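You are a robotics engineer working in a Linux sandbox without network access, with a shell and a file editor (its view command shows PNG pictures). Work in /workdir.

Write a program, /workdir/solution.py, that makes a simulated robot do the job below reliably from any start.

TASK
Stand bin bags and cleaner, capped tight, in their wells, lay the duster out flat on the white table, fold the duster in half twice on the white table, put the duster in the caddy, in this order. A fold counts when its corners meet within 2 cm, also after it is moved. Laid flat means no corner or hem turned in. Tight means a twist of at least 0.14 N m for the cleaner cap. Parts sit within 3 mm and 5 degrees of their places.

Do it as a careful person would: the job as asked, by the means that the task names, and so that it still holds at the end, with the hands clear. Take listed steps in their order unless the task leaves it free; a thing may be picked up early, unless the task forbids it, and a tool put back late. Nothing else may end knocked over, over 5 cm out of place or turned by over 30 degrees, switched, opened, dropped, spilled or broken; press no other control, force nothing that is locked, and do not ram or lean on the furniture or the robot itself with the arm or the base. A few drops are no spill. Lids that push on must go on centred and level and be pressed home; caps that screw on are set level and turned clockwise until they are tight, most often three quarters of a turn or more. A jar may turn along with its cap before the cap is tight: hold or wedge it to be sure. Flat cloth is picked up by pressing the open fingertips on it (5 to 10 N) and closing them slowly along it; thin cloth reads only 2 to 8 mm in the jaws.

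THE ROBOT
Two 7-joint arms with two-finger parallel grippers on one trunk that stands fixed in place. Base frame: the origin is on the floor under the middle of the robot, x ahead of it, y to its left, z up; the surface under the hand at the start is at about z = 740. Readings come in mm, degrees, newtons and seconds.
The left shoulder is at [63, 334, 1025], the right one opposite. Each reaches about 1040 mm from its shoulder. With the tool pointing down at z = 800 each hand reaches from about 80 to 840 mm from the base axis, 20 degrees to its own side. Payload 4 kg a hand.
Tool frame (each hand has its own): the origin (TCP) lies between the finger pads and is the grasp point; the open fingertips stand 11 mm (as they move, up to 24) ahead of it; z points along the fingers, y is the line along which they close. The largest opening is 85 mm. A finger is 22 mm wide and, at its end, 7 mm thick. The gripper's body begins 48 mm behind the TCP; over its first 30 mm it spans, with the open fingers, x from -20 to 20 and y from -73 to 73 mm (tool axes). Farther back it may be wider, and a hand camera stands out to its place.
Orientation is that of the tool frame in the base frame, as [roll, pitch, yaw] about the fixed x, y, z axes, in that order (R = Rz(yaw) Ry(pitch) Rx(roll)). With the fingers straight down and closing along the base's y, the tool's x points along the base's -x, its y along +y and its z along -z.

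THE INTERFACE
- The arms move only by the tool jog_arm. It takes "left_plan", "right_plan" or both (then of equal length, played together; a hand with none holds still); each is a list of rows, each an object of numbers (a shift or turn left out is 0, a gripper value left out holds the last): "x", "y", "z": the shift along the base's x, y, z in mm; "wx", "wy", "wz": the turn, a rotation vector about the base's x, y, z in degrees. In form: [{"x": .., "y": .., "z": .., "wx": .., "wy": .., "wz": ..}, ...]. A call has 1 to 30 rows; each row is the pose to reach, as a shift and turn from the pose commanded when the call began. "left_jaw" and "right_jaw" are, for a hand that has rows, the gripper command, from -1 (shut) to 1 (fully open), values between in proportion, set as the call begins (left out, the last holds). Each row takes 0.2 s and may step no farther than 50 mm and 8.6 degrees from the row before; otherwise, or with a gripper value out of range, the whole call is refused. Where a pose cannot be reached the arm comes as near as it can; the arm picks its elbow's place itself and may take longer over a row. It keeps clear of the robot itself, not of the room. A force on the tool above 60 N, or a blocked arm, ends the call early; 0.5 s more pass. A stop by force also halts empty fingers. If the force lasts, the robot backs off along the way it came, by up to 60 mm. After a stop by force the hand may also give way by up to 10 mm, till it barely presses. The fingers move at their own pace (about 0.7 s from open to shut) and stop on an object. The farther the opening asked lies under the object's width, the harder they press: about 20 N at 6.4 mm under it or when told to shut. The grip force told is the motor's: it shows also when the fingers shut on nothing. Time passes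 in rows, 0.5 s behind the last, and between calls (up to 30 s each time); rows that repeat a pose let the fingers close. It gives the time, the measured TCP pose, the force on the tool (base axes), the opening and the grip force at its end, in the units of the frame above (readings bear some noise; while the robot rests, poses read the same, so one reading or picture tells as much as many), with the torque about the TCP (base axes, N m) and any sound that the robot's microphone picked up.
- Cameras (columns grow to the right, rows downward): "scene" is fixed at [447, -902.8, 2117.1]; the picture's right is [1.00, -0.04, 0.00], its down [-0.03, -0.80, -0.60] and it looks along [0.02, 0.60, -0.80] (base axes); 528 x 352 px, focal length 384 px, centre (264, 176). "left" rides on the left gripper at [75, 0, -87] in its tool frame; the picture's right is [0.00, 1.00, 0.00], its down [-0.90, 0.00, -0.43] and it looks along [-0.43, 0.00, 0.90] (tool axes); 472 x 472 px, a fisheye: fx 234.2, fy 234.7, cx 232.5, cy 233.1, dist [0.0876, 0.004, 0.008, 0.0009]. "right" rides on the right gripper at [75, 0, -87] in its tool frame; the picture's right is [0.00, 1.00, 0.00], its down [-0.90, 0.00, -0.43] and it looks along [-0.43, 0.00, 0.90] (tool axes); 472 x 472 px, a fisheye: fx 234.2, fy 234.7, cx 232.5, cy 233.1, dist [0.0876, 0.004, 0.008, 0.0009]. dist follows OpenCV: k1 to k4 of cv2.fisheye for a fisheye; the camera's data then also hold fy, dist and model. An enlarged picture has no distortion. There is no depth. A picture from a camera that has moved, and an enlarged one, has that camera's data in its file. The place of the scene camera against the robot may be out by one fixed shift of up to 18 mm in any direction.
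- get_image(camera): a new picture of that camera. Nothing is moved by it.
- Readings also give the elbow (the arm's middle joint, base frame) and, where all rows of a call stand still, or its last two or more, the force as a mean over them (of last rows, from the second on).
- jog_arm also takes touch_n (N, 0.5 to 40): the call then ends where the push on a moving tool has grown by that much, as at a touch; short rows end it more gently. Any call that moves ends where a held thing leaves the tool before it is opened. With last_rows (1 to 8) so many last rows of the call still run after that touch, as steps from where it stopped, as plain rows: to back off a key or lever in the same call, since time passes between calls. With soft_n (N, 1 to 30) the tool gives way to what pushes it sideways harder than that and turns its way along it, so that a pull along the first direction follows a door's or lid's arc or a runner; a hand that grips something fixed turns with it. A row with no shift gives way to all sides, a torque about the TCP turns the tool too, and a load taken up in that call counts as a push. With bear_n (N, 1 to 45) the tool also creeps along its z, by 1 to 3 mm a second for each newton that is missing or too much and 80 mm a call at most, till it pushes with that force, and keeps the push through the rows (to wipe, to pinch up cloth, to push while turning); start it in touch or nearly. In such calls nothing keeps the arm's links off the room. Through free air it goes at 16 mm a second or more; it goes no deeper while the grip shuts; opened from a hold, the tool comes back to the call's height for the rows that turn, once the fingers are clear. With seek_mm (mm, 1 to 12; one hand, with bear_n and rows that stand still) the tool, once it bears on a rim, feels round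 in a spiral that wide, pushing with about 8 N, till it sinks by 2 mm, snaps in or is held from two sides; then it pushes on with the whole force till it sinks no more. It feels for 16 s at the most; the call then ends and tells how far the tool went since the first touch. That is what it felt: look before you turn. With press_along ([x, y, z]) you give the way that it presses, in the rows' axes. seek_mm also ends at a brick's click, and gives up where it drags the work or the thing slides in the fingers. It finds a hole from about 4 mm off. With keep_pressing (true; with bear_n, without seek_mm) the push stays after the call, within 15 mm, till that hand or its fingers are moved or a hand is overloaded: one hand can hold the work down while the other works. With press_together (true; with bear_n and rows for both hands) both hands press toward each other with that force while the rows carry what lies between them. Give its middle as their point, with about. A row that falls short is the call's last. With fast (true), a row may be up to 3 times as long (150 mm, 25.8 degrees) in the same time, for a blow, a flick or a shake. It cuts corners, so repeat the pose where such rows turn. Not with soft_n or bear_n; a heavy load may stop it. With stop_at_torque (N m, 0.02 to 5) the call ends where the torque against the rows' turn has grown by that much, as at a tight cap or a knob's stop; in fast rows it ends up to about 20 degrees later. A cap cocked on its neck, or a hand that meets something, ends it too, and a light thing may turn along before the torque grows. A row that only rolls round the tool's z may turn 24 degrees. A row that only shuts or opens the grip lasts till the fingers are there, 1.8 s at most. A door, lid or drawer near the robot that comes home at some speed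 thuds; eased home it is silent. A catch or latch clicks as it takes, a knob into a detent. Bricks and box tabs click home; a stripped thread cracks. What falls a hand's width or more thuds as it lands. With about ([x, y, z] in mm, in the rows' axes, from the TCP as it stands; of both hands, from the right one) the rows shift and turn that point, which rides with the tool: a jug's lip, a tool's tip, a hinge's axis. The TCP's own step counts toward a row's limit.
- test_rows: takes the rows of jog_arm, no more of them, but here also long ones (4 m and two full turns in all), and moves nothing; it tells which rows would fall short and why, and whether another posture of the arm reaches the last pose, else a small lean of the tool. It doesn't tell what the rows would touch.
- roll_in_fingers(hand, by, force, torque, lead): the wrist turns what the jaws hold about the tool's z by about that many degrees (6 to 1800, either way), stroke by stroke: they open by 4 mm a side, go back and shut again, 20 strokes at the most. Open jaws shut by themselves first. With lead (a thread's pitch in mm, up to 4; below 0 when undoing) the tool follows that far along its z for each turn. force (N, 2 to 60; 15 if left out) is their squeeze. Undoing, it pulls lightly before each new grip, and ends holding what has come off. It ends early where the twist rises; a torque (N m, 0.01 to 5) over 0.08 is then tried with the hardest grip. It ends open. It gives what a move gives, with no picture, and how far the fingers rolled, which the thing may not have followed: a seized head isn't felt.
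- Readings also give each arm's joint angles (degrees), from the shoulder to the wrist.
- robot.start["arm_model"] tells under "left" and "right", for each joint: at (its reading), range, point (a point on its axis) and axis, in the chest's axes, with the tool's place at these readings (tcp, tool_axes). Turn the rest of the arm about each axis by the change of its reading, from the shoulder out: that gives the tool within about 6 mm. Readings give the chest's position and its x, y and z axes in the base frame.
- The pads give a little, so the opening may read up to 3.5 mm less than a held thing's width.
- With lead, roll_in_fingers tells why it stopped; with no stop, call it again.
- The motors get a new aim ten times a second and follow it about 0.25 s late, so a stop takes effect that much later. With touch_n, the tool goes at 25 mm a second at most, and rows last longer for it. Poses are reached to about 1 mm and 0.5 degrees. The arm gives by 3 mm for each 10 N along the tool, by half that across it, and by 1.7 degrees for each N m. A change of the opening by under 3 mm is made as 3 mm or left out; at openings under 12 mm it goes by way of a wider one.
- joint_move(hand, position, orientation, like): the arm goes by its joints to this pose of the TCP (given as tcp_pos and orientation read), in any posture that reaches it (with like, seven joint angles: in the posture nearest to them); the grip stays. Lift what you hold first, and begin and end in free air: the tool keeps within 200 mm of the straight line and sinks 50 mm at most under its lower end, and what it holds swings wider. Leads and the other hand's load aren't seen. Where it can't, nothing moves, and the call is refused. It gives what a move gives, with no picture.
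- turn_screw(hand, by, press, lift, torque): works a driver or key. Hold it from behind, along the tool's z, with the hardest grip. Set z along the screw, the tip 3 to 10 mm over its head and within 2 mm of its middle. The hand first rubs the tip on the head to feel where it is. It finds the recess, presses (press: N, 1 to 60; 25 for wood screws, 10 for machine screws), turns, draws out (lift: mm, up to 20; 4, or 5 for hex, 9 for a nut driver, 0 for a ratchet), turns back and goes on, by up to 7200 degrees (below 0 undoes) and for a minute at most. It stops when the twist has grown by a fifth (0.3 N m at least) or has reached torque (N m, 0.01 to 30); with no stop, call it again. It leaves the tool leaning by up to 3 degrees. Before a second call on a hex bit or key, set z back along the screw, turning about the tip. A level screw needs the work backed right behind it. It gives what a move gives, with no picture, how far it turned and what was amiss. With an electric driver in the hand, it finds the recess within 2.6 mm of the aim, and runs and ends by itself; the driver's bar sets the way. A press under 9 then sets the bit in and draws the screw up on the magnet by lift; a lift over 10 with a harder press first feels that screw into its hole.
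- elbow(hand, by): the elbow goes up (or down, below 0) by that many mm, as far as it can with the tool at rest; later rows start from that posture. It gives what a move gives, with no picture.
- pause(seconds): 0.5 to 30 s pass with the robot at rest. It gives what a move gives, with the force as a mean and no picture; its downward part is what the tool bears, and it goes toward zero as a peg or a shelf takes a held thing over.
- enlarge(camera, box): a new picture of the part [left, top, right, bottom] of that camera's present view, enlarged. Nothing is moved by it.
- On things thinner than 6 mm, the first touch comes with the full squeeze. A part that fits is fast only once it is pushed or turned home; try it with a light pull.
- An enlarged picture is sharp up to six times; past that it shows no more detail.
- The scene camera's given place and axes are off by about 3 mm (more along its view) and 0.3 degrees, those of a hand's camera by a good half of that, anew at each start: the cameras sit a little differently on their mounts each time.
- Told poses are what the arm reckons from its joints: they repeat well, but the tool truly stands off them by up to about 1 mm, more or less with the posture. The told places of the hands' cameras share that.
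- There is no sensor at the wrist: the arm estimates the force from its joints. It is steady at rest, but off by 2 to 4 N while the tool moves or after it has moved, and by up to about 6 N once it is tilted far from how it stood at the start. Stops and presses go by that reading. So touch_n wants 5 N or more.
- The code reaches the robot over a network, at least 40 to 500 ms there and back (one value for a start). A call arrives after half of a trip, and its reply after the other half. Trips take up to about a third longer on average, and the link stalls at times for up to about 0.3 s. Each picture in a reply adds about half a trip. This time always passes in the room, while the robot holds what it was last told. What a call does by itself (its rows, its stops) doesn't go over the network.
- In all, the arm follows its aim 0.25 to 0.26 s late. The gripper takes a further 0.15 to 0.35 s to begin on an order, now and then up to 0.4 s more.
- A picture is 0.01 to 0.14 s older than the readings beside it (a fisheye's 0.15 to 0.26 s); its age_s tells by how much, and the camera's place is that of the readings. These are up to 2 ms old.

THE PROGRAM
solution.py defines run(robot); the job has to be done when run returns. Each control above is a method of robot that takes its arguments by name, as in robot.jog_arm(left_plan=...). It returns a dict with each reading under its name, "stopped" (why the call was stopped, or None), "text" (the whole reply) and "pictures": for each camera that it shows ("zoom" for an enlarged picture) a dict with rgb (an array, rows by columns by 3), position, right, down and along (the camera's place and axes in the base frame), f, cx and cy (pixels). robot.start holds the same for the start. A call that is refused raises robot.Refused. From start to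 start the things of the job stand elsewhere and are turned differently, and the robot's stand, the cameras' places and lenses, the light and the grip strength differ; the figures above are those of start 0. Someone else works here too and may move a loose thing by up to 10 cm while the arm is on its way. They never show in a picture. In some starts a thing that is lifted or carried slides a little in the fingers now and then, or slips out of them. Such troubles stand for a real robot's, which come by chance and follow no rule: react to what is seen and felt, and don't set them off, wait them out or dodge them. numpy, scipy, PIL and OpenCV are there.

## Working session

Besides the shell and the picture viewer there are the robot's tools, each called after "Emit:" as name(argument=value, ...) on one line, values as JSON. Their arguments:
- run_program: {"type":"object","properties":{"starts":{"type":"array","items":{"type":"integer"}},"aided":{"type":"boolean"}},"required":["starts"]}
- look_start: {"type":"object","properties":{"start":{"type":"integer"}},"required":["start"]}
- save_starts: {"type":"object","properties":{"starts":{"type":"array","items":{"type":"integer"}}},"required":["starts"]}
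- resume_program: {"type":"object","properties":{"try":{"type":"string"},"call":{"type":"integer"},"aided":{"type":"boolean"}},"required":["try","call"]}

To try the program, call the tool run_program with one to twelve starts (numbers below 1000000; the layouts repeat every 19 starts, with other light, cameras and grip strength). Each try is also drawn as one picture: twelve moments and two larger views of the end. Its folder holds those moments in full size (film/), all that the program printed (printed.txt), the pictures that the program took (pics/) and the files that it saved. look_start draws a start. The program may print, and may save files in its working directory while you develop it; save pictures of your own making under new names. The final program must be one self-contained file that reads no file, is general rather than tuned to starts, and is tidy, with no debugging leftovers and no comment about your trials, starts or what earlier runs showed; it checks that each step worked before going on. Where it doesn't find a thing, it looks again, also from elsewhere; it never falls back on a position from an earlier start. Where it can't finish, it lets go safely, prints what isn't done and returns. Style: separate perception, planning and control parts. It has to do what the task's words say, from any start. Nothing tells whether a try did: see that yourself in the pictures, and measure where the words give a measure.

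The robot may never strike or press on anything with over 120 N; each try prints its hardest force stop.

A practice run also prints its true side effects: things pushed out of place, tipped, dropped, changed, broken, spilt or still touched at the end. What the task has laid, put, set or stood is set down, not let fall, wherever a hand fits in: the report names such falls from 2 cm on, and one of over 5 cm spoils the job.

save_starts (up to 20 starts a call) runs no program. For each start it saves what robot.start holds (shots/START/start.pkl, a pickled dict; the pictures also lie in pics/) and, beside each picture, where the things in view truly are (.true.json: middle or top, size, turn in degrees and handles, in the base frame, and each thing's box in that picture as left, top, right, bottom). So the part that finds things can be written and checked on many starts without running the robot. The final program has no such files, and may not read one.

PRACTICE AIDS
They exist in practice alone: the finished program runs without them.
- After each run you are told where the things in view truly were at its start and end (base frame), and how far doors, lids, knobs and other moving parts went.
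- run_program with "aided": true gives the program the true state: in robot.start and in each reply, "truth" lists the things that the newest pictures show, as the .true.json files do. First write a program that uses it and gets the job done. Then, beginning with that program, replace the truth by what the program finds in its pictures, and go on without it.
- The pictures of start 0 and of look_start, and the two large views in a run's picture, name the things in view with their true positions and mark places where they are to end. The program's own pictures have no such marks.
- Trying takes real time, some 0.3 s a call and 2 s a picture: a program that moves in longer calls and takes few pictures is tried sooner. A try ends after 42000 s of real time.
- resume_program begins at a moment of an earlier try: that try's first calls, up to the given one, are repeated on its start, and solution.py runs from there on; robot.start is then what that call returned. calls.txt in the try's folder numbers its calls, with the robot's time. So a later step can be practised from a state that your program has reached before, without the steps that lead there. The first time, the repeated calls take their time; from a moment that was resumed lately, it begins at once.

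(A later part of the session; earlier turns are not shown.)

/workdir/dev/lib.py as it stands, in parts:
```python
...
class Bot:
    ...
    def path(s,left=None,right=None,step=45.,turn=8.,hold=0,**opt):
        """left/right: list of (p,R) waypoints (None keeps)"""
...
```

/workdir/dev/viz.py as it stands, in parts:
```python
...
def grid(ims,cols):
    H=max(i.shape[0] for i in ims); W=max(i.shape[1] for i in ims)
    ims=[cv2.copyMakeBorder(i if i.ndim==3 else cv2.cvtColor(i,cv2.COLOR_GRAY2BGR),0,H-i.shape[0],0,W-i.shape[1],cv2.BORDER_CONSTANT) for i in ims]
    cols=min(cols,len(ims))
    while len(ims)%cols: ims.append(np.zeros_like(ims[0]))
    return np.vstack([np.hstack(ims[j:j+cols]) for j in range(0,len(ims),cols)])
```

Emit:
run_program(starts=[1612,1601,1600,1605,1607,1606,1599,1596,1597,1611,1609,1614], aided=true)

```text
start 1612: the program ran to its end; ended at 1914 s after 937 calls; force stops 0; side effects: none; picture: runs/106_start1612/film.png
truly, at the start (base frame, mm): cleaner bottle middle [455.0, -404.0, 810.0], turned 114.0 degrees; bin bag roll middle [440.0, -482.0, 800.0], turned -100.0 degrees; cleaner cap middle [469.0, -298.0, 750.0], turned 47.0 degrees; duster middle [671.0, 268.0, 761.0], its own corners [[555.0, 311.0, 751.0], [660.0, 168.0, 745.0], [661.0, 194.0, 791.0], [730.0, 407.0, 743.0]], 32% lying open; white table top [690.0, -10.0, 740.0], turned -90.0 degrees; caddy top [670.0, -280.0, 744.0], turned -90.0 degrees; caddy middle [670.0, -320.0, 762.0], turned -90.0 degrees
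truly, at the end (base frame, mm): cleaner bottle middle [721.0, -431.0, 814.0], turned -4.0 degrees; bin bag roll middle [615.0, -432.0, 804.0], turned -116.0 degrees; cleaner cap middle [721.0, -431.0, 881.0], turned 13.0 degrees; duster middle [671.0, -277.0, 757.0], its own corners [[588.0, -232.0, 769.0], [595.0, -224.0, 747.0], [591.0, -213.0, 752.0], [588.0, -216.0, 762.0]], 28% lying open; white table top [690.0, -10.0, 740.0], turned -90.0 degrees; caddy top [670.0, -280.0, 744.0], turned -90.0 degrees; caddy middle [670.0, -320.0, 762.0], turned -90.0 degrees

start 1601: the program ran to its end; ended at 2139 s after 1222 calls; force stops 0; side effects: none; picture: runs/106_start1601/film.png
truly, at the start (base frame, mm): cleaner bottle middle [438.0, -538.0, 810.0], turned -85.0 degrees; bin bag roll middle [459.0, -314.0, 800.0], turned -133.0 degrees; cleaner cap middle [410.0, -116.0, 750.0], turned -6.0 degrees; duster middle [589.0, 292.0, 761.0], its own corners [[483.0, 233.0, 760.0], [598.0, 205.0, 748.0], [610.0, 256.0, 786.0], [594.0, 445.0, 743.0]], 31% lying open; white table top [640.0, -60.0, 740.0], turned -90.0 degrees; caddy top [620.0, -330.0, 744.0], turned -90.0 degrees; caddy middle [620.0, -370.0, 762.0], turned -90.0 degrees
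truly, at the end (base frame, mm): cleaner bottle middle [670.0, -482.0, 814.0], turned 169.0 degrees; bin bag roll middle [566.0, -481.0, 804.0], turned 137.0 degrees; cleaner cap middle [670.0, -482.0, 881.0], turned -56.0 degrees; duster middle [620.0, -331.0, 757.0], its own corners [[548.0, -274.0, 771.0], [544.0, -266.0, 762.0], [539.0, -267.0, 752.0], [541.0, -278.0, 747.0]], 27% lying open; white table top [640.0, -60.0, 740.0], turned -90.0 degrees; caddy top [620.0, -330.0, 744.0], turned -90.0 degrees; caddy middle [620.0, -370.0, 762.0], turned -90.0 degrees

start 1600: the program ran to its end; ended at 2036 s after 1079 calls; force stops 0; side effects: none; picture: runs/106_start1600/film.png
truly, at the start (base frame, mm): cleaner bottle middle [441.0, -301.0, 810.0], turned -83.0 degrees; bin bag roll middle [455.0, -72.0, 800.0], turned -163.0 degrees; cleaner cap middle [479.0, -211.0, 750.0], turned 174.0 degrees; duster middle [691.0, 376.0, 760.0], its own corners [[586.0, 439.0, 751.0], [661.0, 276.0, 745.0], [685.0, 309.0, 791.0], [766.0, 504.0, 743.0]], 33% lying open; white table top [690.0, 40.0, 740.0], turned -90.0 degrees; caddy top [670.0, -230.0, 744.0], turned -90.0 degrees; caddy middle [670.0, -270.0, 762.0], turned -90.0 degrees
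truly, at the end (base frame, mm): cleaner bottle middle [721.0, -382.0, 814.0], turned 156.0 degrees; bin bag roll middle [617.0, -382.0, 804.0], turned 77.0 degrees; cleaner cap middle [721.0, -382.0, 881.0], turned 123.0 degrees; duster middle [667.0, -233.0, 757.0], its own corners [[597.0, -174.0, 771.0], [593.0, -167.0, 767.0], [590.0, -167.0, 762.0], [590.0, -177.0, 747.0]], 27% lying open; white table top [690.0, 40.0, 740.0], turned -90.0 degrees; caddy top [670.0, -230.0, 744.0], turned -90.0 degrees; caddy middle [671.0, -270.0, 762.0], turned -90.0 degrees

start 1605: the program ran to its end; ended at 2088 s after 1144 calls; force stops 0; side effects: none; picture: runs/106_start1605/film.png
truly, at the start (base frame, mm): cleaner bottle middle [403.0, -579.0, 810.0], turned 79.0 degrees; bin bag roll middle [461.0, -120.0, 800.0], turned 59.0 degrees; cleaner cap middle [396.0, -468.0, 750.0], turned 100.0 degrees; duster middle [528.0, 334.0, 760.0], its own corners [[417.0, 393.0, 757.0], [498.0, 238.0, 746.0], [514.0, 267.0, 793.0], [601.0, 467.0, 743.0]], 33% lying open; white table top [590.0, -60.0, 740.0], turned -90.0 degrees; caddy top [570.0, -330.0, 744.0], turned -90.0 degrees; rag middle [521.0, -829.0, 752.0], its own corners [[475.0, -764.0, 743.0], [470.0, -775.0, 749.0], [448.0, -780.0, 743.0], [463.0, -769.0, 758.0]], 31% lying open; order thirteen bag middle [710.0, -800.0, 868.0], turned -87.0 degrees
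truly, at the end (base frame, mm): cleaner bottle middle [620.0, -482.0, 814.0], turned -41.0 degrees; bin bag roll middle [515.0, -482.0, 804.0], turned -61.0 degrees; cleaner cap middle [620.0, -482.0, 881.0], turned 99.0 degrees; duster middle [568.0, -328.0, 757.0], its own corners [[487.0, -266.0, 764.0], [491.0, -278.0, 774.0], [488.0, -283.0, 748.0], [484.0, -270.0, 757.0]], 27% lying open; white table top [590.0, -60.0, 740.0], turned -90.0 degrees; caddy top [570.0, -330.0, 744.0], turned -90.0 degrees; caddy middle [570.0, -370.0, 762.0], turned -90.0 degrees

start 1607: the program ran to its end; ended at 2053 s after 1156 calls; force stops 0; side effects: none; picture: runs/106_start1607/film.png
truly, at the start (base frame, mm): cleaner bottle middle [415.0, -431.0, 810.0], turned -95.0 degrees; bin bag roll middle [433.0, -127.0, 800.0], turned -112.0 degrees; cleaner cap middle [438.0, -348.0, 750.0], turned -4.0 degrees; duster middle [609.0, 323.0, 760.0], its own corners [[480.0, 370.0, 750.0], [571.0, 235.0, 746.0], [595.0, 259.0, 793.0], [689.0, 454.0, 743.0]], 34% lying open; white table top [640.0, -10.0, 740.0], turned -90.0 degrees; caddy top [620.0, -280.0, 744.0], turned -90.0 degrees; caddy middle [620.0, -320.0, 762.0], turned -90.0 degrees
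truly, at the end (base frame, mm): cleaner bottle middle [669.0, -433.0, 814.0], turned 140.0 degrees; bin bag roll middle [564.0, -432.0, 804.0], turned 128.0 degrees; cleaner cap middle [669.0, -433.0, 881.0], turned -44.0 degrees; duster middle [620.0, -282.0, 757.0], its own corners [[541.0, -225.0, 771.0], [545.0, -227.0, 747.0], [541.0, -219.0, 754.0], [544.0, -213.0, 763.0]], 27% lying open; white table top [640.0, -10.0, 740.0], turned -90.0 degrees; caddy top [620.0, -280.0, 744.0], turned -90.0 degrees; caddy middle [620.0, -320.0, 762.0], turned -90.0 degrees

start 1606: the program ran to its end; ended at 1568 s after 853 calls; force stops 0; side effects: none; picture: runs/106_start1606/film.png
truly, at the start (base frame, mm): cleaner bottle middle [284.0, -452.0, 810.0], turned 132.0 degrees; bin bag roll middle [322.0, -329.0, 800.0], turned 83.0 degrees; cleaner cap middle [278.0, -383.0, 750.0], turned -91.0 degrees; duster middle [409.0, 298.0, 760.0], its own corners [[290.0, 342.0, 756.0], [389.0, 195.0, 745.0], [408.0, 231.0, 793.0], [471.0, 434.0, 743.0]], 33% lying open; white table top [490.0, -60.0, 740.0], turned -90.0 degrees; caddy top [470.0, -330.0, 744.0], turned -90.0 degrees; caddy middle [470.0, -370.0, 762.0], turned -90.0 degrees
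truly, at the end (base frame, mm): cleaner bottle middle [521.0, -482.0, 814.0], turned 11.0 degrees; bin bag roll middle [415.0, -481.0, 804.0], turned -7.0 degrees; cleaner cap middle [521.0, -482.0, 881.0], turned -129.0 degrees; duster middle [496.0, 461.0, 736.0], its own corners [[567.0, 323.0, 744.0], [561.0, 318.0, 747.0], [560.0, 554.0, 685.0], [563.0, 548.0, 668.0]], 43% lying open; white table top [490.0, -60.0, 740.0], turned -90.0 degrees; caddy top [470.0, -330.0, 744.0], turned -90.0 degrees; caddy middle [470.0, -370.0, 762.0], turned -90.0 degrees; door lever middle [822.0, 662.0, 1021.0], turned to -0.0 degrees (shut 0.0, open 40.0)
truly, parts that move: door lever turns from 0 (shut) to 40 (open) degrees: -0 at the start, -0 to -0 on the way, -0 at the end

start 1599: the program ran to its end; ended at 227 s after 146 calls; force stops 0; side effects: cleaner is still touched; picture: runs/106_start1599/film.png
truly, at the start (base frame, mm): cleaner bottle middle [306.0, -490.0, 810.0], turned -30.0 degrees; bin bag roll middle [300.0, -104.0, 800.0], turned 133.0 degrees; cleaner cap middle [272.0, -233.0, 750.0], turned 137.0 degrees; duster middle [369.0, 335.0, 761.0], its own corners [[269.0, 266.0, 758.0], [385.0, 249.0, 749.0], [390.0, 304.0, 790.0], [366.0, 487.0, 743.0]], 32% lying open; white table top [490.0, 40.0, 740.0], turned -90.0 degrees; caddy top [470.0, -230.0, 744.0], turned -90.0 degrees; caddy middle [470.0, -270.0, 762.0], turned -90.0 degrees
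truly, at the end (base frame, mm): cleaner bottle middle [180.0, -410.0, 754.0], turned 0.0 degrees; bin bag roll middle [415.0, -382.0, 804.0], turned -5.0 degrees; cleaner cap middle [272.0, -233.0, 750.0], turned 137.0 degrees; duster middle [369.0, 335.0, 761.0], its own corners [[269.0, 266.0, 758.0], [385.0, 249.0, 749.0], [390.0, 304.0, 790.0], [366.0, 487.0, 743.0]], 32% lying open; white table top [490.0, 40.0, 740.0], turned -90.0 degrees; caddy top [470.0, -230.0, 744.0], turned -90.0 degrees; caddy middle [470.0, -270.0, 762.0], turned -90.0 degrees; order thirteen bag middle [610.0, -700.0, 868.0], turned -87.0 degrees; rag middle [420.0, -729.0, 752.0], its own corners [[375.0, -664.0, 743.0], [370.0, -675.0, 749.0], [348.0, -680.0, 743.0], [362.0, -669.0, 758.0]], 31% lying open

start 1596: the program ran to its end; ended at 2259 s after 1243 calls; force stops 0; side effects: none; picture: runs/106_start1596/film.png
truly, at the start (base frame, mm): cleaner bottle middle [416.0, -391.0, 810.0], turned 164.0 degrees; bin bag roll middle [462.0, -20.0, 800.0], turned -177.0 degrees; cleaner cap middle [428.0, -115.0, 750.0], turned 123.0 degrees; duster middle [631.0, 436.0, 761.0], its own corners [[515.0, 394.0, 761.0], [624.0, 346.0, 748.0], [640.0, 396.0, 794.0], [670.0, 582.0, 743.0]], 31% lying open; white table top [640.0, 90.0, 740.0], turned -90.0 degrees; caddy top [620.0, -180.0, 744.0], turned -90.0 degrees; caddy middle [620.0, -220.0, 762.0], turned -90.0 degrees
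truly, at the end (base frame, mm): cleaner bottle middle [670.0, -332.0, 814.0], turned 28.0 degrees; bin bag roll middle [565.0, -333.0, 804.0], turned 48.0 degrees; cleaner cap middle [670.0, -332.0, 881.0], turned 0.0 degrees; duster middle [617.0, -177.0, 757.0], its own corners [[538.0, -113.0, 755.0], [542.0, -113.0, 762.0], [537.0, -130.0, 764.0], [539.0, -123.0, 747.0]], 27% lying open; white table top [640.0, 90.0, 740.0], turned -90.0 degrees; caddy top [620.0, -180.0, 744.0], turned -90.0 degrees; caddy middle [620.0, -220.0, 762.0], turned -90.0 degrees; rag middle [570.0, -679.0, 752.0], its own corners [[525.0, -614.0, 743.0], [520.0, -625.0, 749.0], [498.0, -630.0, 743.0], [512.0, -619.0, 758.0]], 31% lying open

start 1597: the program ran to its end; ended at 1979 s after 1108 calls; force stops 0; side effects: none; picture: runs/106_start1597/film.png
truly, at the start (base frame, mm): cleaner bottle middle [336.0, -506.0, 810.0], turned 162.0 degrees; bin bag roll middle [316.0, -121.0, 800.0], turned 118.0 degrees; cleaner cap middle [328.0, -226.0, 750.0], turned -66.0 degrees; duster middle [457.0, 269.0, 761.0], its own corners [[342.0, 227.0, 769.0], [453.0, 182.0, 748.0], [472.0, 230.0, 788.0], [485.0, 421.0, 743.0]], 31% lying open; white table top [540.0, -60.0, 740.0], turned -90.0 degrees; caddy top [520.0, -330.0, 744.0], turned -90.0 degrees; caddy middle [520.0, -370.0, 762.0], turned -90.0 degrees
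truly, at the end (base frame, mm): cleaner bottle middle [571.0, -481.0, 814.0], turned 39.0 degrees; bin bag roll middle [465.0, -483.0, 804.0], turned -18.0 degrees; cleaner cap middle [571.0, -481.0, 881.0], turned -118.0 degrees; duster middle [521.0, -323.0, 758.0], its own corners [[439.0, -257.0, 755.0], [435.0, -272.0, 762.0], [442.0, -274.0, 767.0], [444.0, -273.0, 748.0]], 27% lying open; white table top [540.0, -60.0, 740.0], turned -90.0 degrees; caddy top [520.0, -330.0, 744.0], turned -90.0 degrees; caddy middle [520.0, -370.0, 762.0], turned -90.0 degrees

start 1611: the program ran to its end; ended at 2059 s after 1082 calls; force stops 0; side effects: none; picture: runs/106_start1611/film.png
truly, at the start (base frame, mm): cleaner bottle middle [534.0, -470.0, 810.0], turned 79.0 degrees; bin bag roll middle [508.0, -242.0, 800.0], turned 61.0 degrees; cleaner cap middle [518.0, -24.0, 750.0], turned -141.0 degrees; duster middle [637.0, 404.0, 761.0], its own corners [[525.0, 452.0, 751.0], [625.0, 305.0, 745.0], [634.0, 338.0, 803.0], [678.0, 548.0, 743.0]], 32% lying open; white table top [690.0, 40.0, 740.0], turned -90.0 degrees; caddy top [670.0, -230.0, 744.0], turned -90.0 degrees; caddy middle [670.0, -270.0, 762.0], turned -90.0 degrees
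truly, at the end (base frame, mm): cleaner bottle middle [721.0, -382.0, 814.0], turned -27.0 degrees; bin bag roll middle [615.0, -381.0, 804.0], turned -44.0 degrees; cleaner cap middle [721.0, -382.0, 881.0], turned 168.0 degrees; duster middle [667.0, -228.0, 757.0], its own corners [[588.0, -176.0, 769.0], [593.0, -174.0, 747.0], [591.0, -164.0, 749.0], [589.0, -166.0, 764.0]], 26% lying open; white table top [690.0, 40.0, 740.0], turned -90.0 degrees; caddy top [670.0, -230.0, 744.0], turned -90.0 degrees; caddy middle [670.0, -270.0, 762.0], turned -90.0 degrees

start 1609: the program ran to its end; ended at 2589 s after 1302 calls; force stops 0; side effects: none; picture: runs/106_start1609/film.png
truly, at the start (base frame, mm): cleaner bottle middle [380.0, -536.0, 810.0], turned -110.0 degrees; bin bag roll middle [403.0, -364.0, 800.0], turned -36.0 degrees; cleaner cap middle [392.0, -240.0, 750.0], turned 41.0 degrees; duster middle [546.0, 266.0, 760.0], its own corners [[432.0, 217.0, 758.0], [543.0, 176.0, 748.0], [565.0, 231.0, 774.0], [572.0, 414.0, 743.0]], 32% lying open; white table top [590.0, -60.0, 740.0], turned -90.0 degrees; caddy top [570.0, -330.0, 744.0], turned -90.0 degrees; caddy middle [570.0, -370.0, 762.0], turned -90.0 degrees
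truly, at the end (base frame, mm): cleaner bottle middle [621.0, -483.0, 814.0], turned 123.0 degrees; bin bag roll middle [515.0, -484.0, 804.0], turned -172.0 degrees; cleaner cap middle [621.0, -483.0, 881.0], turned -7.0 degrees; duster middle [572.0, -329.0, 756.0], its own corners [[493.0, -281.0, 748.0], [487.0, -273.0, 756.0], [489.0, -266.0, 761.0], [490.0, -287.0, 766.0]], 28% lying open; white table top [590.0, -60.0, 740.0], turned -90.0 degrees; caddy top [570.0, -331.0, 744.0], turned -90.0 degrees; caddy middle [570.0, -371.0, 762.0], turned -90.0 degrees

start 1614: the program ran to its end; ended at 1904 s after 1062 calls; force stops 0; side effects: none; picture: runs/106_start1614/film.png
truly, at the start (base frame, mm): cleaner bottle middle [392.0, -294.0, 810.0], turned 120.0 degrees; bin bag roll middle [402.0, -70.0, 800.0], turned -179.0 degrees; cleaner cap middle [363.0, -468.0, 750.0], turned -158.0 degrees; duster middle [605.0, 329.0, 758.0], its own corners [[485.0, 289.0, 763.0], [594.0, 242.0, 748.0], [757.0, 299.0, 753.0], [633.0, 481.0, 743.0]], 39% lying open; white table top [590.0, 40.0, 740.0], turned -90.0 degrees; caddy top [570.0, -230.0, 744.0], turned -90.0 degrees; caddy middle [570.0, -270.0, 762.0], turned -90.0 degrees
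truly, at the end (base frame, mm): cleaner bottle middle [620.0, -382.0, 814.0], turned -19.0 degrees; bin bag roll middle [516.0, -383.0, 804.0], turned 61.0 degrees; cleaner cap middle [620.0, -382.0, 881.0], turned 178.0 degrees; duster middle [569.0, -230.0, 757.0], its own corners [[490.0, -168.0, 763.0], [486.0, -171.0, 752.0], [491.0, -178.0, 747.0], [487.0, -183.0, 768.0]], 27% lying open; white table top [590.0, 40.0, 740.0], turned -90.0 degrees; caddy top [570.0, -230.0, 744.0], turned -90.0 degrees; caddy middle [570.0, -270.0, 762.0], turned -90.0 degrees
```

```bash
cd /workdir; for v in A B C; do python - $v <<'E'
import sys,glob,re,json
sys.path.insert(0,'/workdir/dev')
from viz import *
ims=[]
for d in sorted(glob.glob('/workdir/runs/106_*')):
    for m in re.findall(r'VIEWS (.*)',open(d+'/log.txt').read()):
        j=json.loads(m)
        if j['variant']==sys.argv[1]: ims.append(cv2.resize(cv2.imread(f"{d}/v{j['calls'][2]:03d}_tray.png"),None,fx=.66,fy=.66,interpolation=cv2.INTER_AREA))
cv2.imwrite(f'/workdir/tmp/{sys.argv[1]}.png',grid(ims,2))
E
done; grep -v "^    c" runs/106_start1599/log.txt | cut -c1-200; grep "Trouble\|Stopped" runs/106_*/log.txt | grep -v "in the caddy" | cut -c1-200
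```

```text
[30 t=52 r=42] Done: find the things.
[53 t=88 r=70] Done: stand the bin bags in their well.
[63 t=103 r=80] Trouble: the cleaner bottle is not between the fingers.
[85 t=129 r=104] Trouble: the fingers did not close on the cleaner bottle.
[95 t=144 r=117] Trouble: the fingers did not close on the cleaner bottle.
[105 t=160 r=130] Trouble: the fingers did not close on the cleaner bottle.
[115 t=176 r=144] Trouble: the fingers did not close on the cleaner bottle.
[123 t=190 r=156] Trouble: the fingers did not close on the cleaner bottle.
[133 t=206 r=169] Trouble: the fingers did not close on the cleaner bottle.
[143 t=222 r=182] Trouble: the fingers did not close on the cleaner bottle.
[144 t=223 r=183] Stopped, since the fingers did not close on the cleaner bottle. Not done: cap the cleaner tight; stand the cleaner in its well; lay the duster out, fold it twice and put it in the ca
[146 t=227 r=186] END (0,0,z18) (116,-17,z9) (121,38,z50) (97,221,z3) spread 241 top 61 c1 [269. 266.]
runs/106_start1596/log.txt:[104 t=180 r=157] Trouble: the cleaner cap is not between the fingers.
runs/106_start1597/log.txt:[822 t=1454 r=2790] Trouble: the duster is not between the fingers.
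runs/106_start1599/log.txt:[63 t=103 r=80] Trouble: the cleaner bottle is not between the fingers.
runs/106_start1599/log.txt:[85 t=129 r=104] Trouble: the fingers did not close on the cleaner bottle.
runs/106_start1599/log.txt:[95 t=144 r=117] Trouble: the fingers did not close on the cleaner bottle.
runs/106_start1599/log.txt:[105 t=160 r=130] Trouble: the fingers did not close on the cleaner bottle.
runs/106_start1599/log.txt:[115 t=176 r=144] Trouble: the fingers did not close on the cleaner bottle.
runs/106_start1599/log.txt:[123 t=190 r=156] Trouble: the fingers did not close on the cleaner bottle.
runs/106_start1599/log.txt:[133 t=206 r=169] Trouble: the fingers did not close on the cleaner bottle.
runs/106_start1599/log.txt:[143 t=222 r=182] Trouble: the fingers did not close on the cleaner bottle.
runs/106_start1601/log.txt:[1052 t=1824 r=3625] Trouble: the hands did not get over the duster.
runs/106_start1606/log.txt:[82 t=141 r=108] Trouble: the fingers did not close on the cleaner cap.
runs/106_start1606/log.txt:[412 t=765 r=1134] Trouble: the duster does not lie in 2 even layers.
runs/106_start1606/log.txt:[693 t=1272 r=2208] Trouble: the duster does not lie in 2 even layers.
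runs/106_start1606/log.txt:[851 t=1564 r=2815] Trouble: the duster does not lie in 2 even layers.
runs/106_start1609/log.txt:[51 t=108 r=88] Trouble: the bin bag roll did not go down into the small well.
runs/106_start1609/log.txt:[54 t=113 r=92] Trouble: the bin bag roll is not between the fingers.
runs/106_start1611/log.txt:[537 t=992 r=1581] Trouble: the duster is not between the fingers.
runs/106_start1612/log.txt:[78 t=146 r=111] Trouble: the cleaner cap is not between the fingers.
```

View /workdir/tmp/A.png

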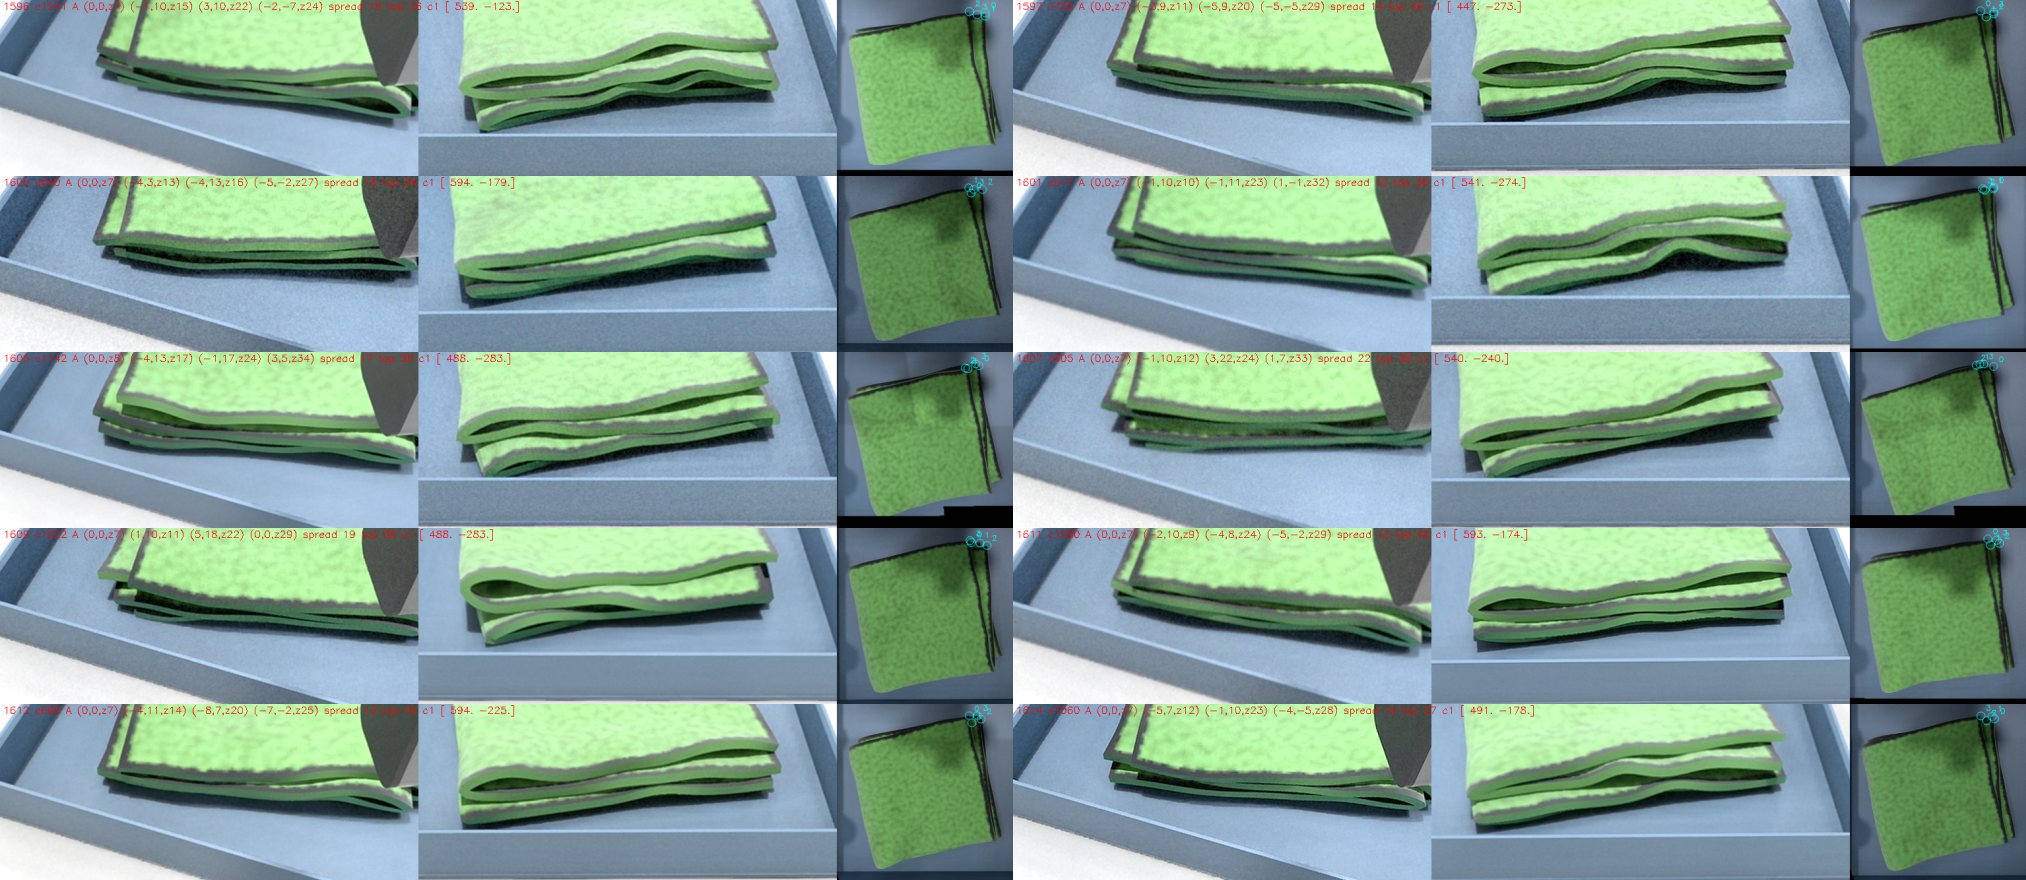

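View /workdir/tmp/B.png

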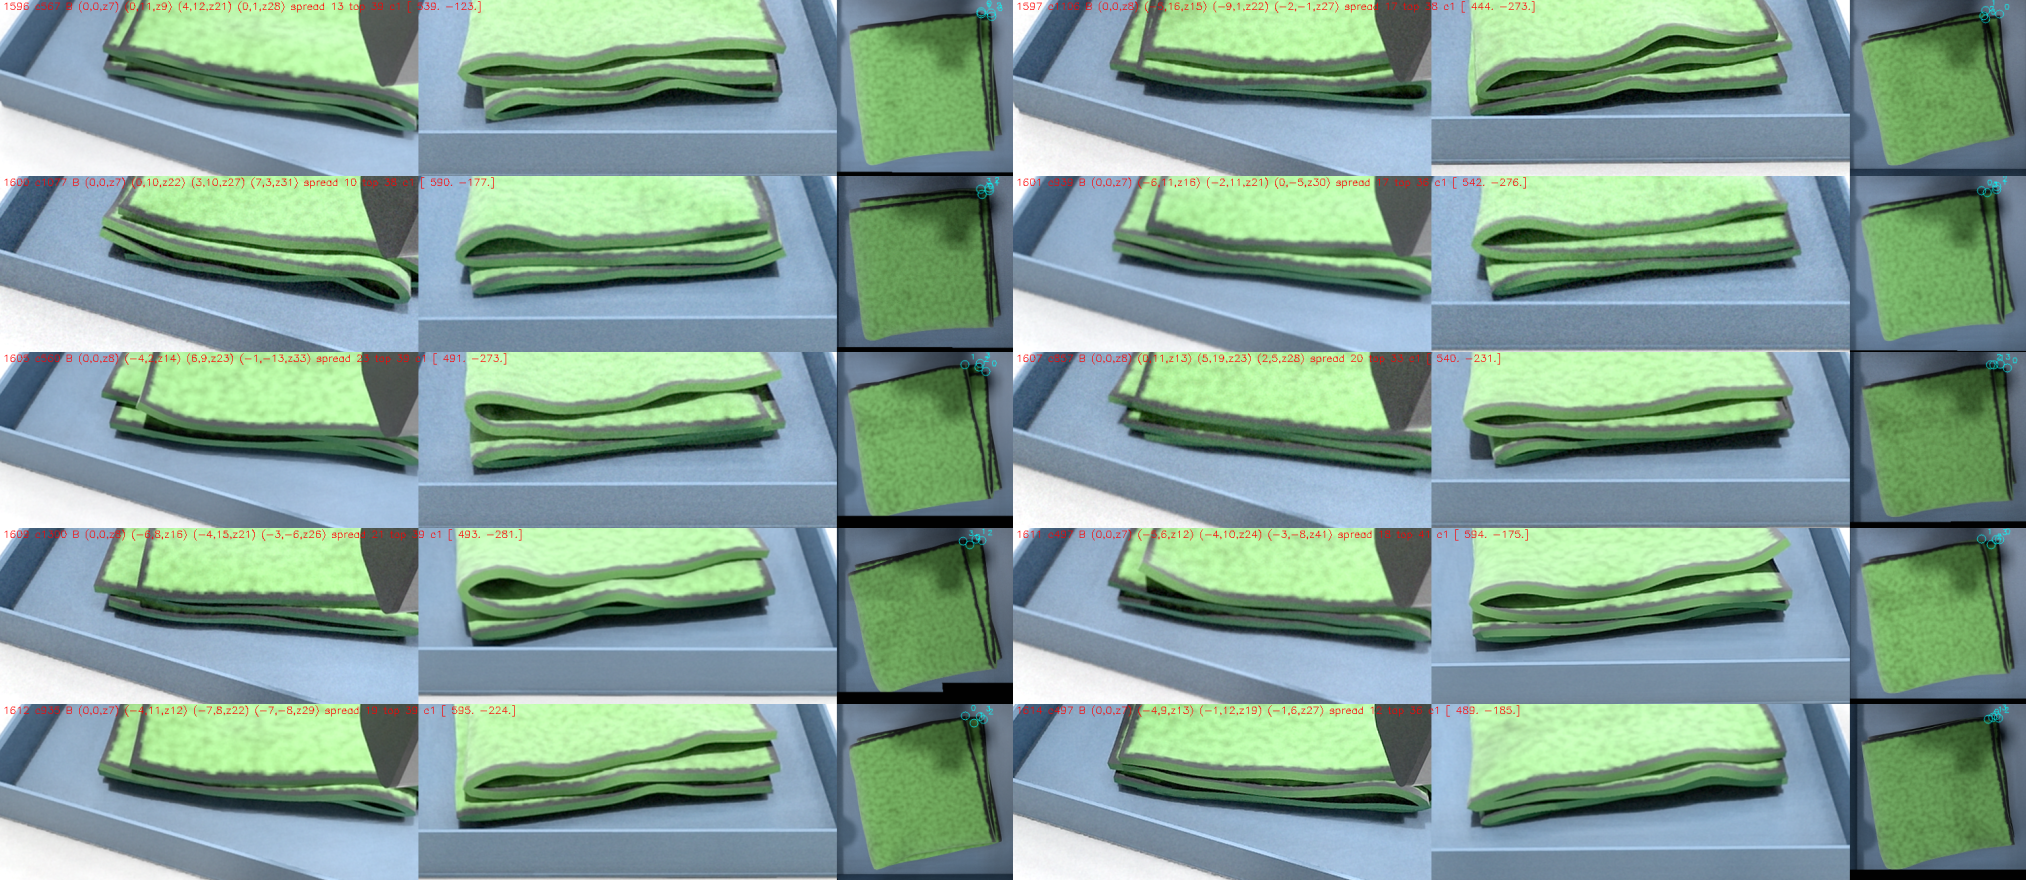

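View /workdir/tmp/C.png

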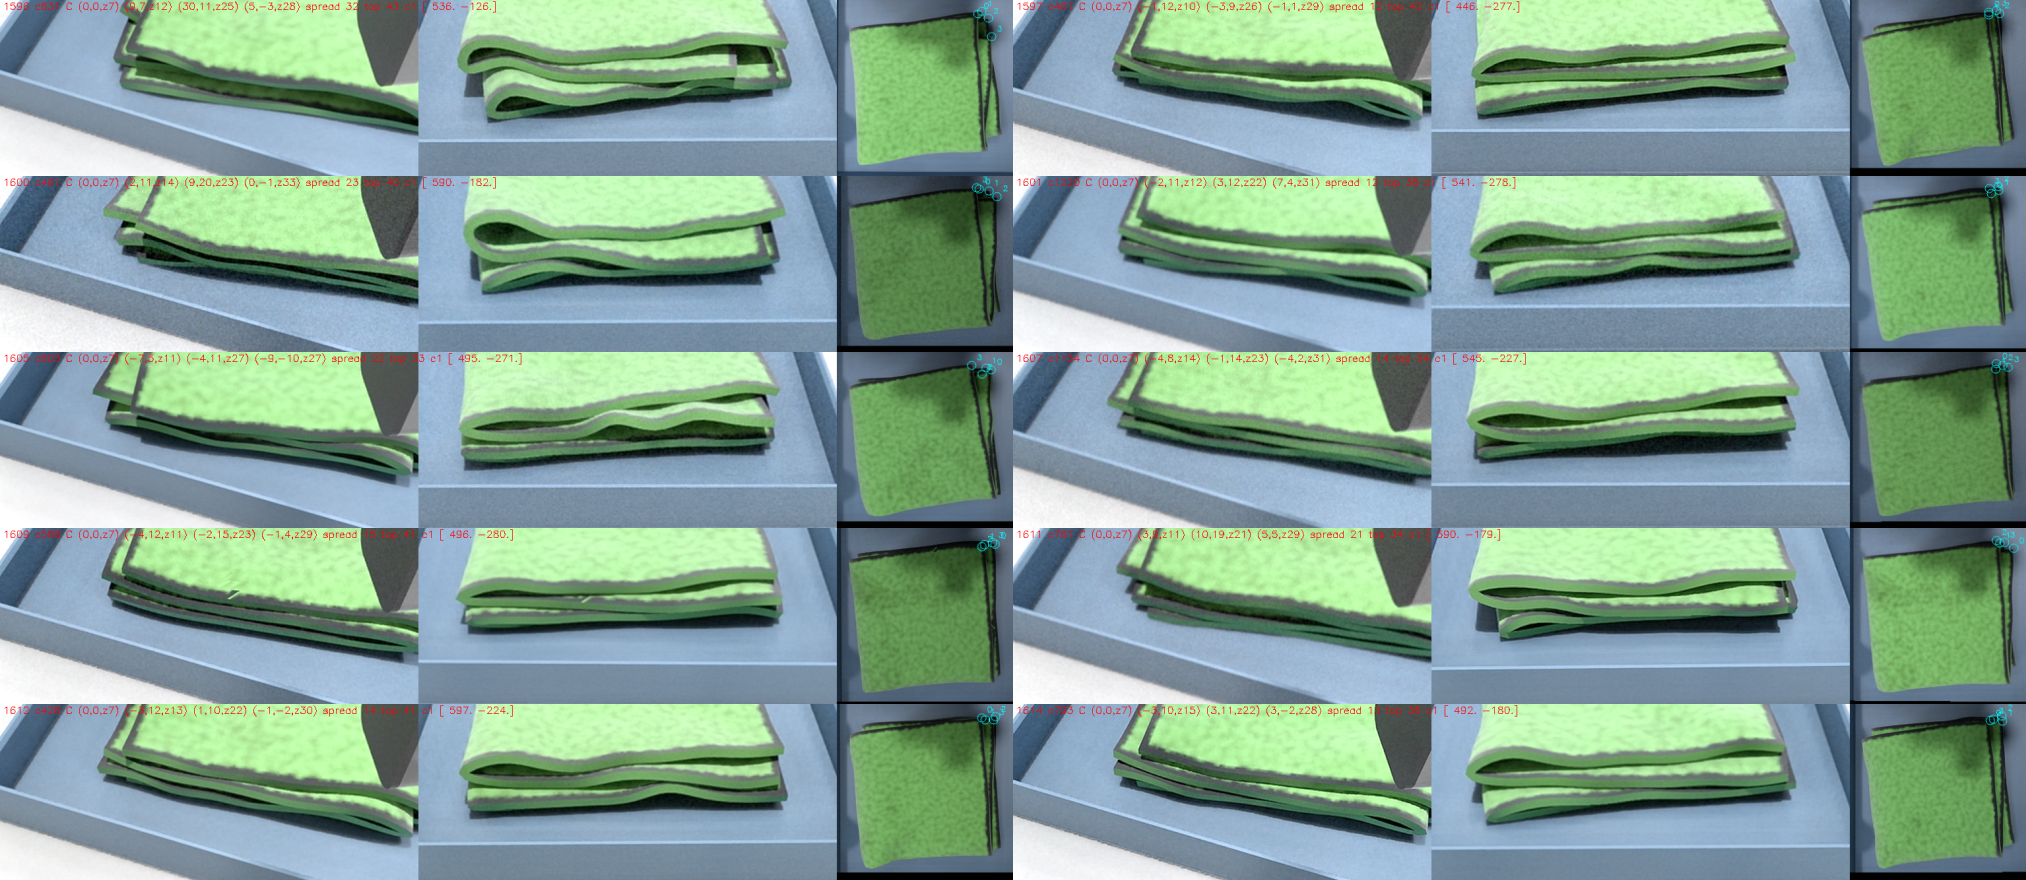

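```bash
cd /workdir; grep -v "^    c" runs/106_start1606/log.txt | grep -E "RIGID|match_cam|measure_left|inspect|Trouble" | cut -c1-330 | head -20; sed -n 88,142p src/b_vision.py
```

```text
[82 t=141 r=108] Trouble: the fingers did not close on the cleaner cap.
[209 t=386 r=358] RIGID Table(low=array([ 198., -540.]), high=array([778., 660.])) Caddy(middle=array([ 471., -369.]), to_tray=array([6.123234e-17, 1.000000e+00]), scale=1.0028846153846154) {'left': array([0., 0., 0.]), 'right': array([ 0.29282156, -0.38933096,  1.76982592])}
[346 t=633 r=866] measure_left_edge Table(low=array([ 198. , -541.5]), high=array([778. , 658.5]))
[346 t=633 r=866] match_cameras {'left': array([ 0.76829172, -1.03160894, -1.17911346]), 'right': array([ 0.29282156, -0.38933096,  1.76982592])}
[393 t=728 r=1073] inspect FL [562. 166.] FR [ 563. -140.] skew 0.1 size [156. 307.] area 0.525 || left (-3,-13,z27) right (-5,-9,z3) c4 [560. 167.] c1 [ 562. -130.]
[412 t=765 r=1134] inspect RAISED the duster does not lie in 2 even layers
[412 t=765 r=1134] Trouble: the duster does not lie in 2 even layers.
[627 t=1143 r=1959] match_cameras {'left': array([ 0.76829172, -1.03160894, -1.17911346]), 'right': array([ 0.29282156, -0.38933096,  1.76982592])}
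[674 t=1235 r=2146] inspect FL [567. 169.] FR [ 565. -138.] skew -0.3 size [156. 308.] area 0.536 || left (9,-12,z9) right (-1,-15,z3) c4 [555. 170.] c1 [ 562. -124.]
[693 t=1272 r=2208] inspect RAISED the duster does not lie in 2 even layers
[693 t=1272 r=2208] Trouble: the duster does not lie in 2 even layers.
[785 t=1433 r=2558] match_cameras {'left': array([ 0.76829172, -1.03160894, -1.17911346]), 'right': array([ 0.29282156, -0.38933096,  1.76982592])}
[832 t=1527 r=2764] inspect FL [563. 166.] FR [ 561. -134.] skew -0.1 size [154. 302.] area 0.522 || left (-4,-8,z11) right (-6,-5,z7) c4 [561. 166.] c1 [ 562. -130.]
[851 t=1564 r=2815] inspect RAISED the duster does not lie in 2 even layers
[851 t=1564 r=2815] Trouble: the duster does not lie in 2 even layers.
# ----------------------------------------------------------------------
# Table and caddy
# ----------------------------------------------------------------------

@dataclass
class Table:
    """The white table's top, from its near right corner `low` to its far left corner `high`."""
    low: np.ndarray
    high: np.ndarray

    def holds(self, places, margin=0.0):
        places = np.asarray(places)[..., :2]
        return ((places > self.low + margin) & (places < self.high - margin)).all(-1)

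    @property
    def with_neighbour(self):
        """The top together with the nearest strip of the table to its right, onto which a thing can roll."""
        return Table(self.low - vec(0, 90), self.high)


def find_table(camera):
    """The table, from a picture of its near and left edges; None if they do not show."""
    view = TopView([camera], (370, 400), (230, 400), TABLE_Z, 2.0)
    light = np.log(view.blur(view.rgb.mean(-1), 1.5) + 10)
    grey = view.blur(view.rgb[..., 2], 2) > 0.7 * view.blur(view.rgb[..., 1], 2) - 3
    usable = view.morph(view.seen & grey, cv2.MORPH_ERODE, 16)
    usable[:6] = usable[-6:] = usable[:, :6] = usable[:, -6:] = False

    def edges(light, usable, sign):
        light = ndimage.uniform_filter1d(light, 7, axis=1)
        rise = np.roll(light, -1, axis=0) - np.roll(light, 1, axis=0)
        step = rise - (np.roll(rise, 4, axis=0) + np.roll(rise, -4, axis=0)) / 2
        sharp = np.tanh(np.minimum(np.abs(rise), np.abs(step)) / 0.04) * usable * np.where(rise * sign > 0, 1, 0.55)
        share = sharp.sum(1) / np.maximum(usable.sum(1), 0.6 * usable.shape[1])
        rising = np.where(share > 0.62, (np.abs(rise) * usable).sum(1), 0)
        return np.flatnonzero((rising > 0) & (rising == ndimage.maximum_filter1d(rising, 21)))

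    middle = slice(0, int(view.cell(vec(0, 480))[1]))
    near = edges(light[:, middle], usable[:, middle], 1)
    if not len(near):
        return None
    top = slice(near[-1] + 5, near[-1] + 130)
    left = edges(light[top].T, usable[top].T, -1)
    left = left[left > middle.stop]
    if not len(left):
        return None
    corner = view.place((near[-1], left[0]))
    return Table(corner - vec(0, TABLE_SIZE[1]), corner + vec(TABLE_SIZE[0], 0))


def find_left_edge(camera, near):
    """The y of the table's left edge, from a close view of it from straight above."""
    view = TopView([camera], near, (70, 10), TABLE_Z, 0.5)
    rise = np.abs(np.gradient(np.log(view.blur(view.rgb.mean(-1), 1) + 10), axis=1))
    return view.place((0, np.median(rise, axis=0).argmax()))[1]
```

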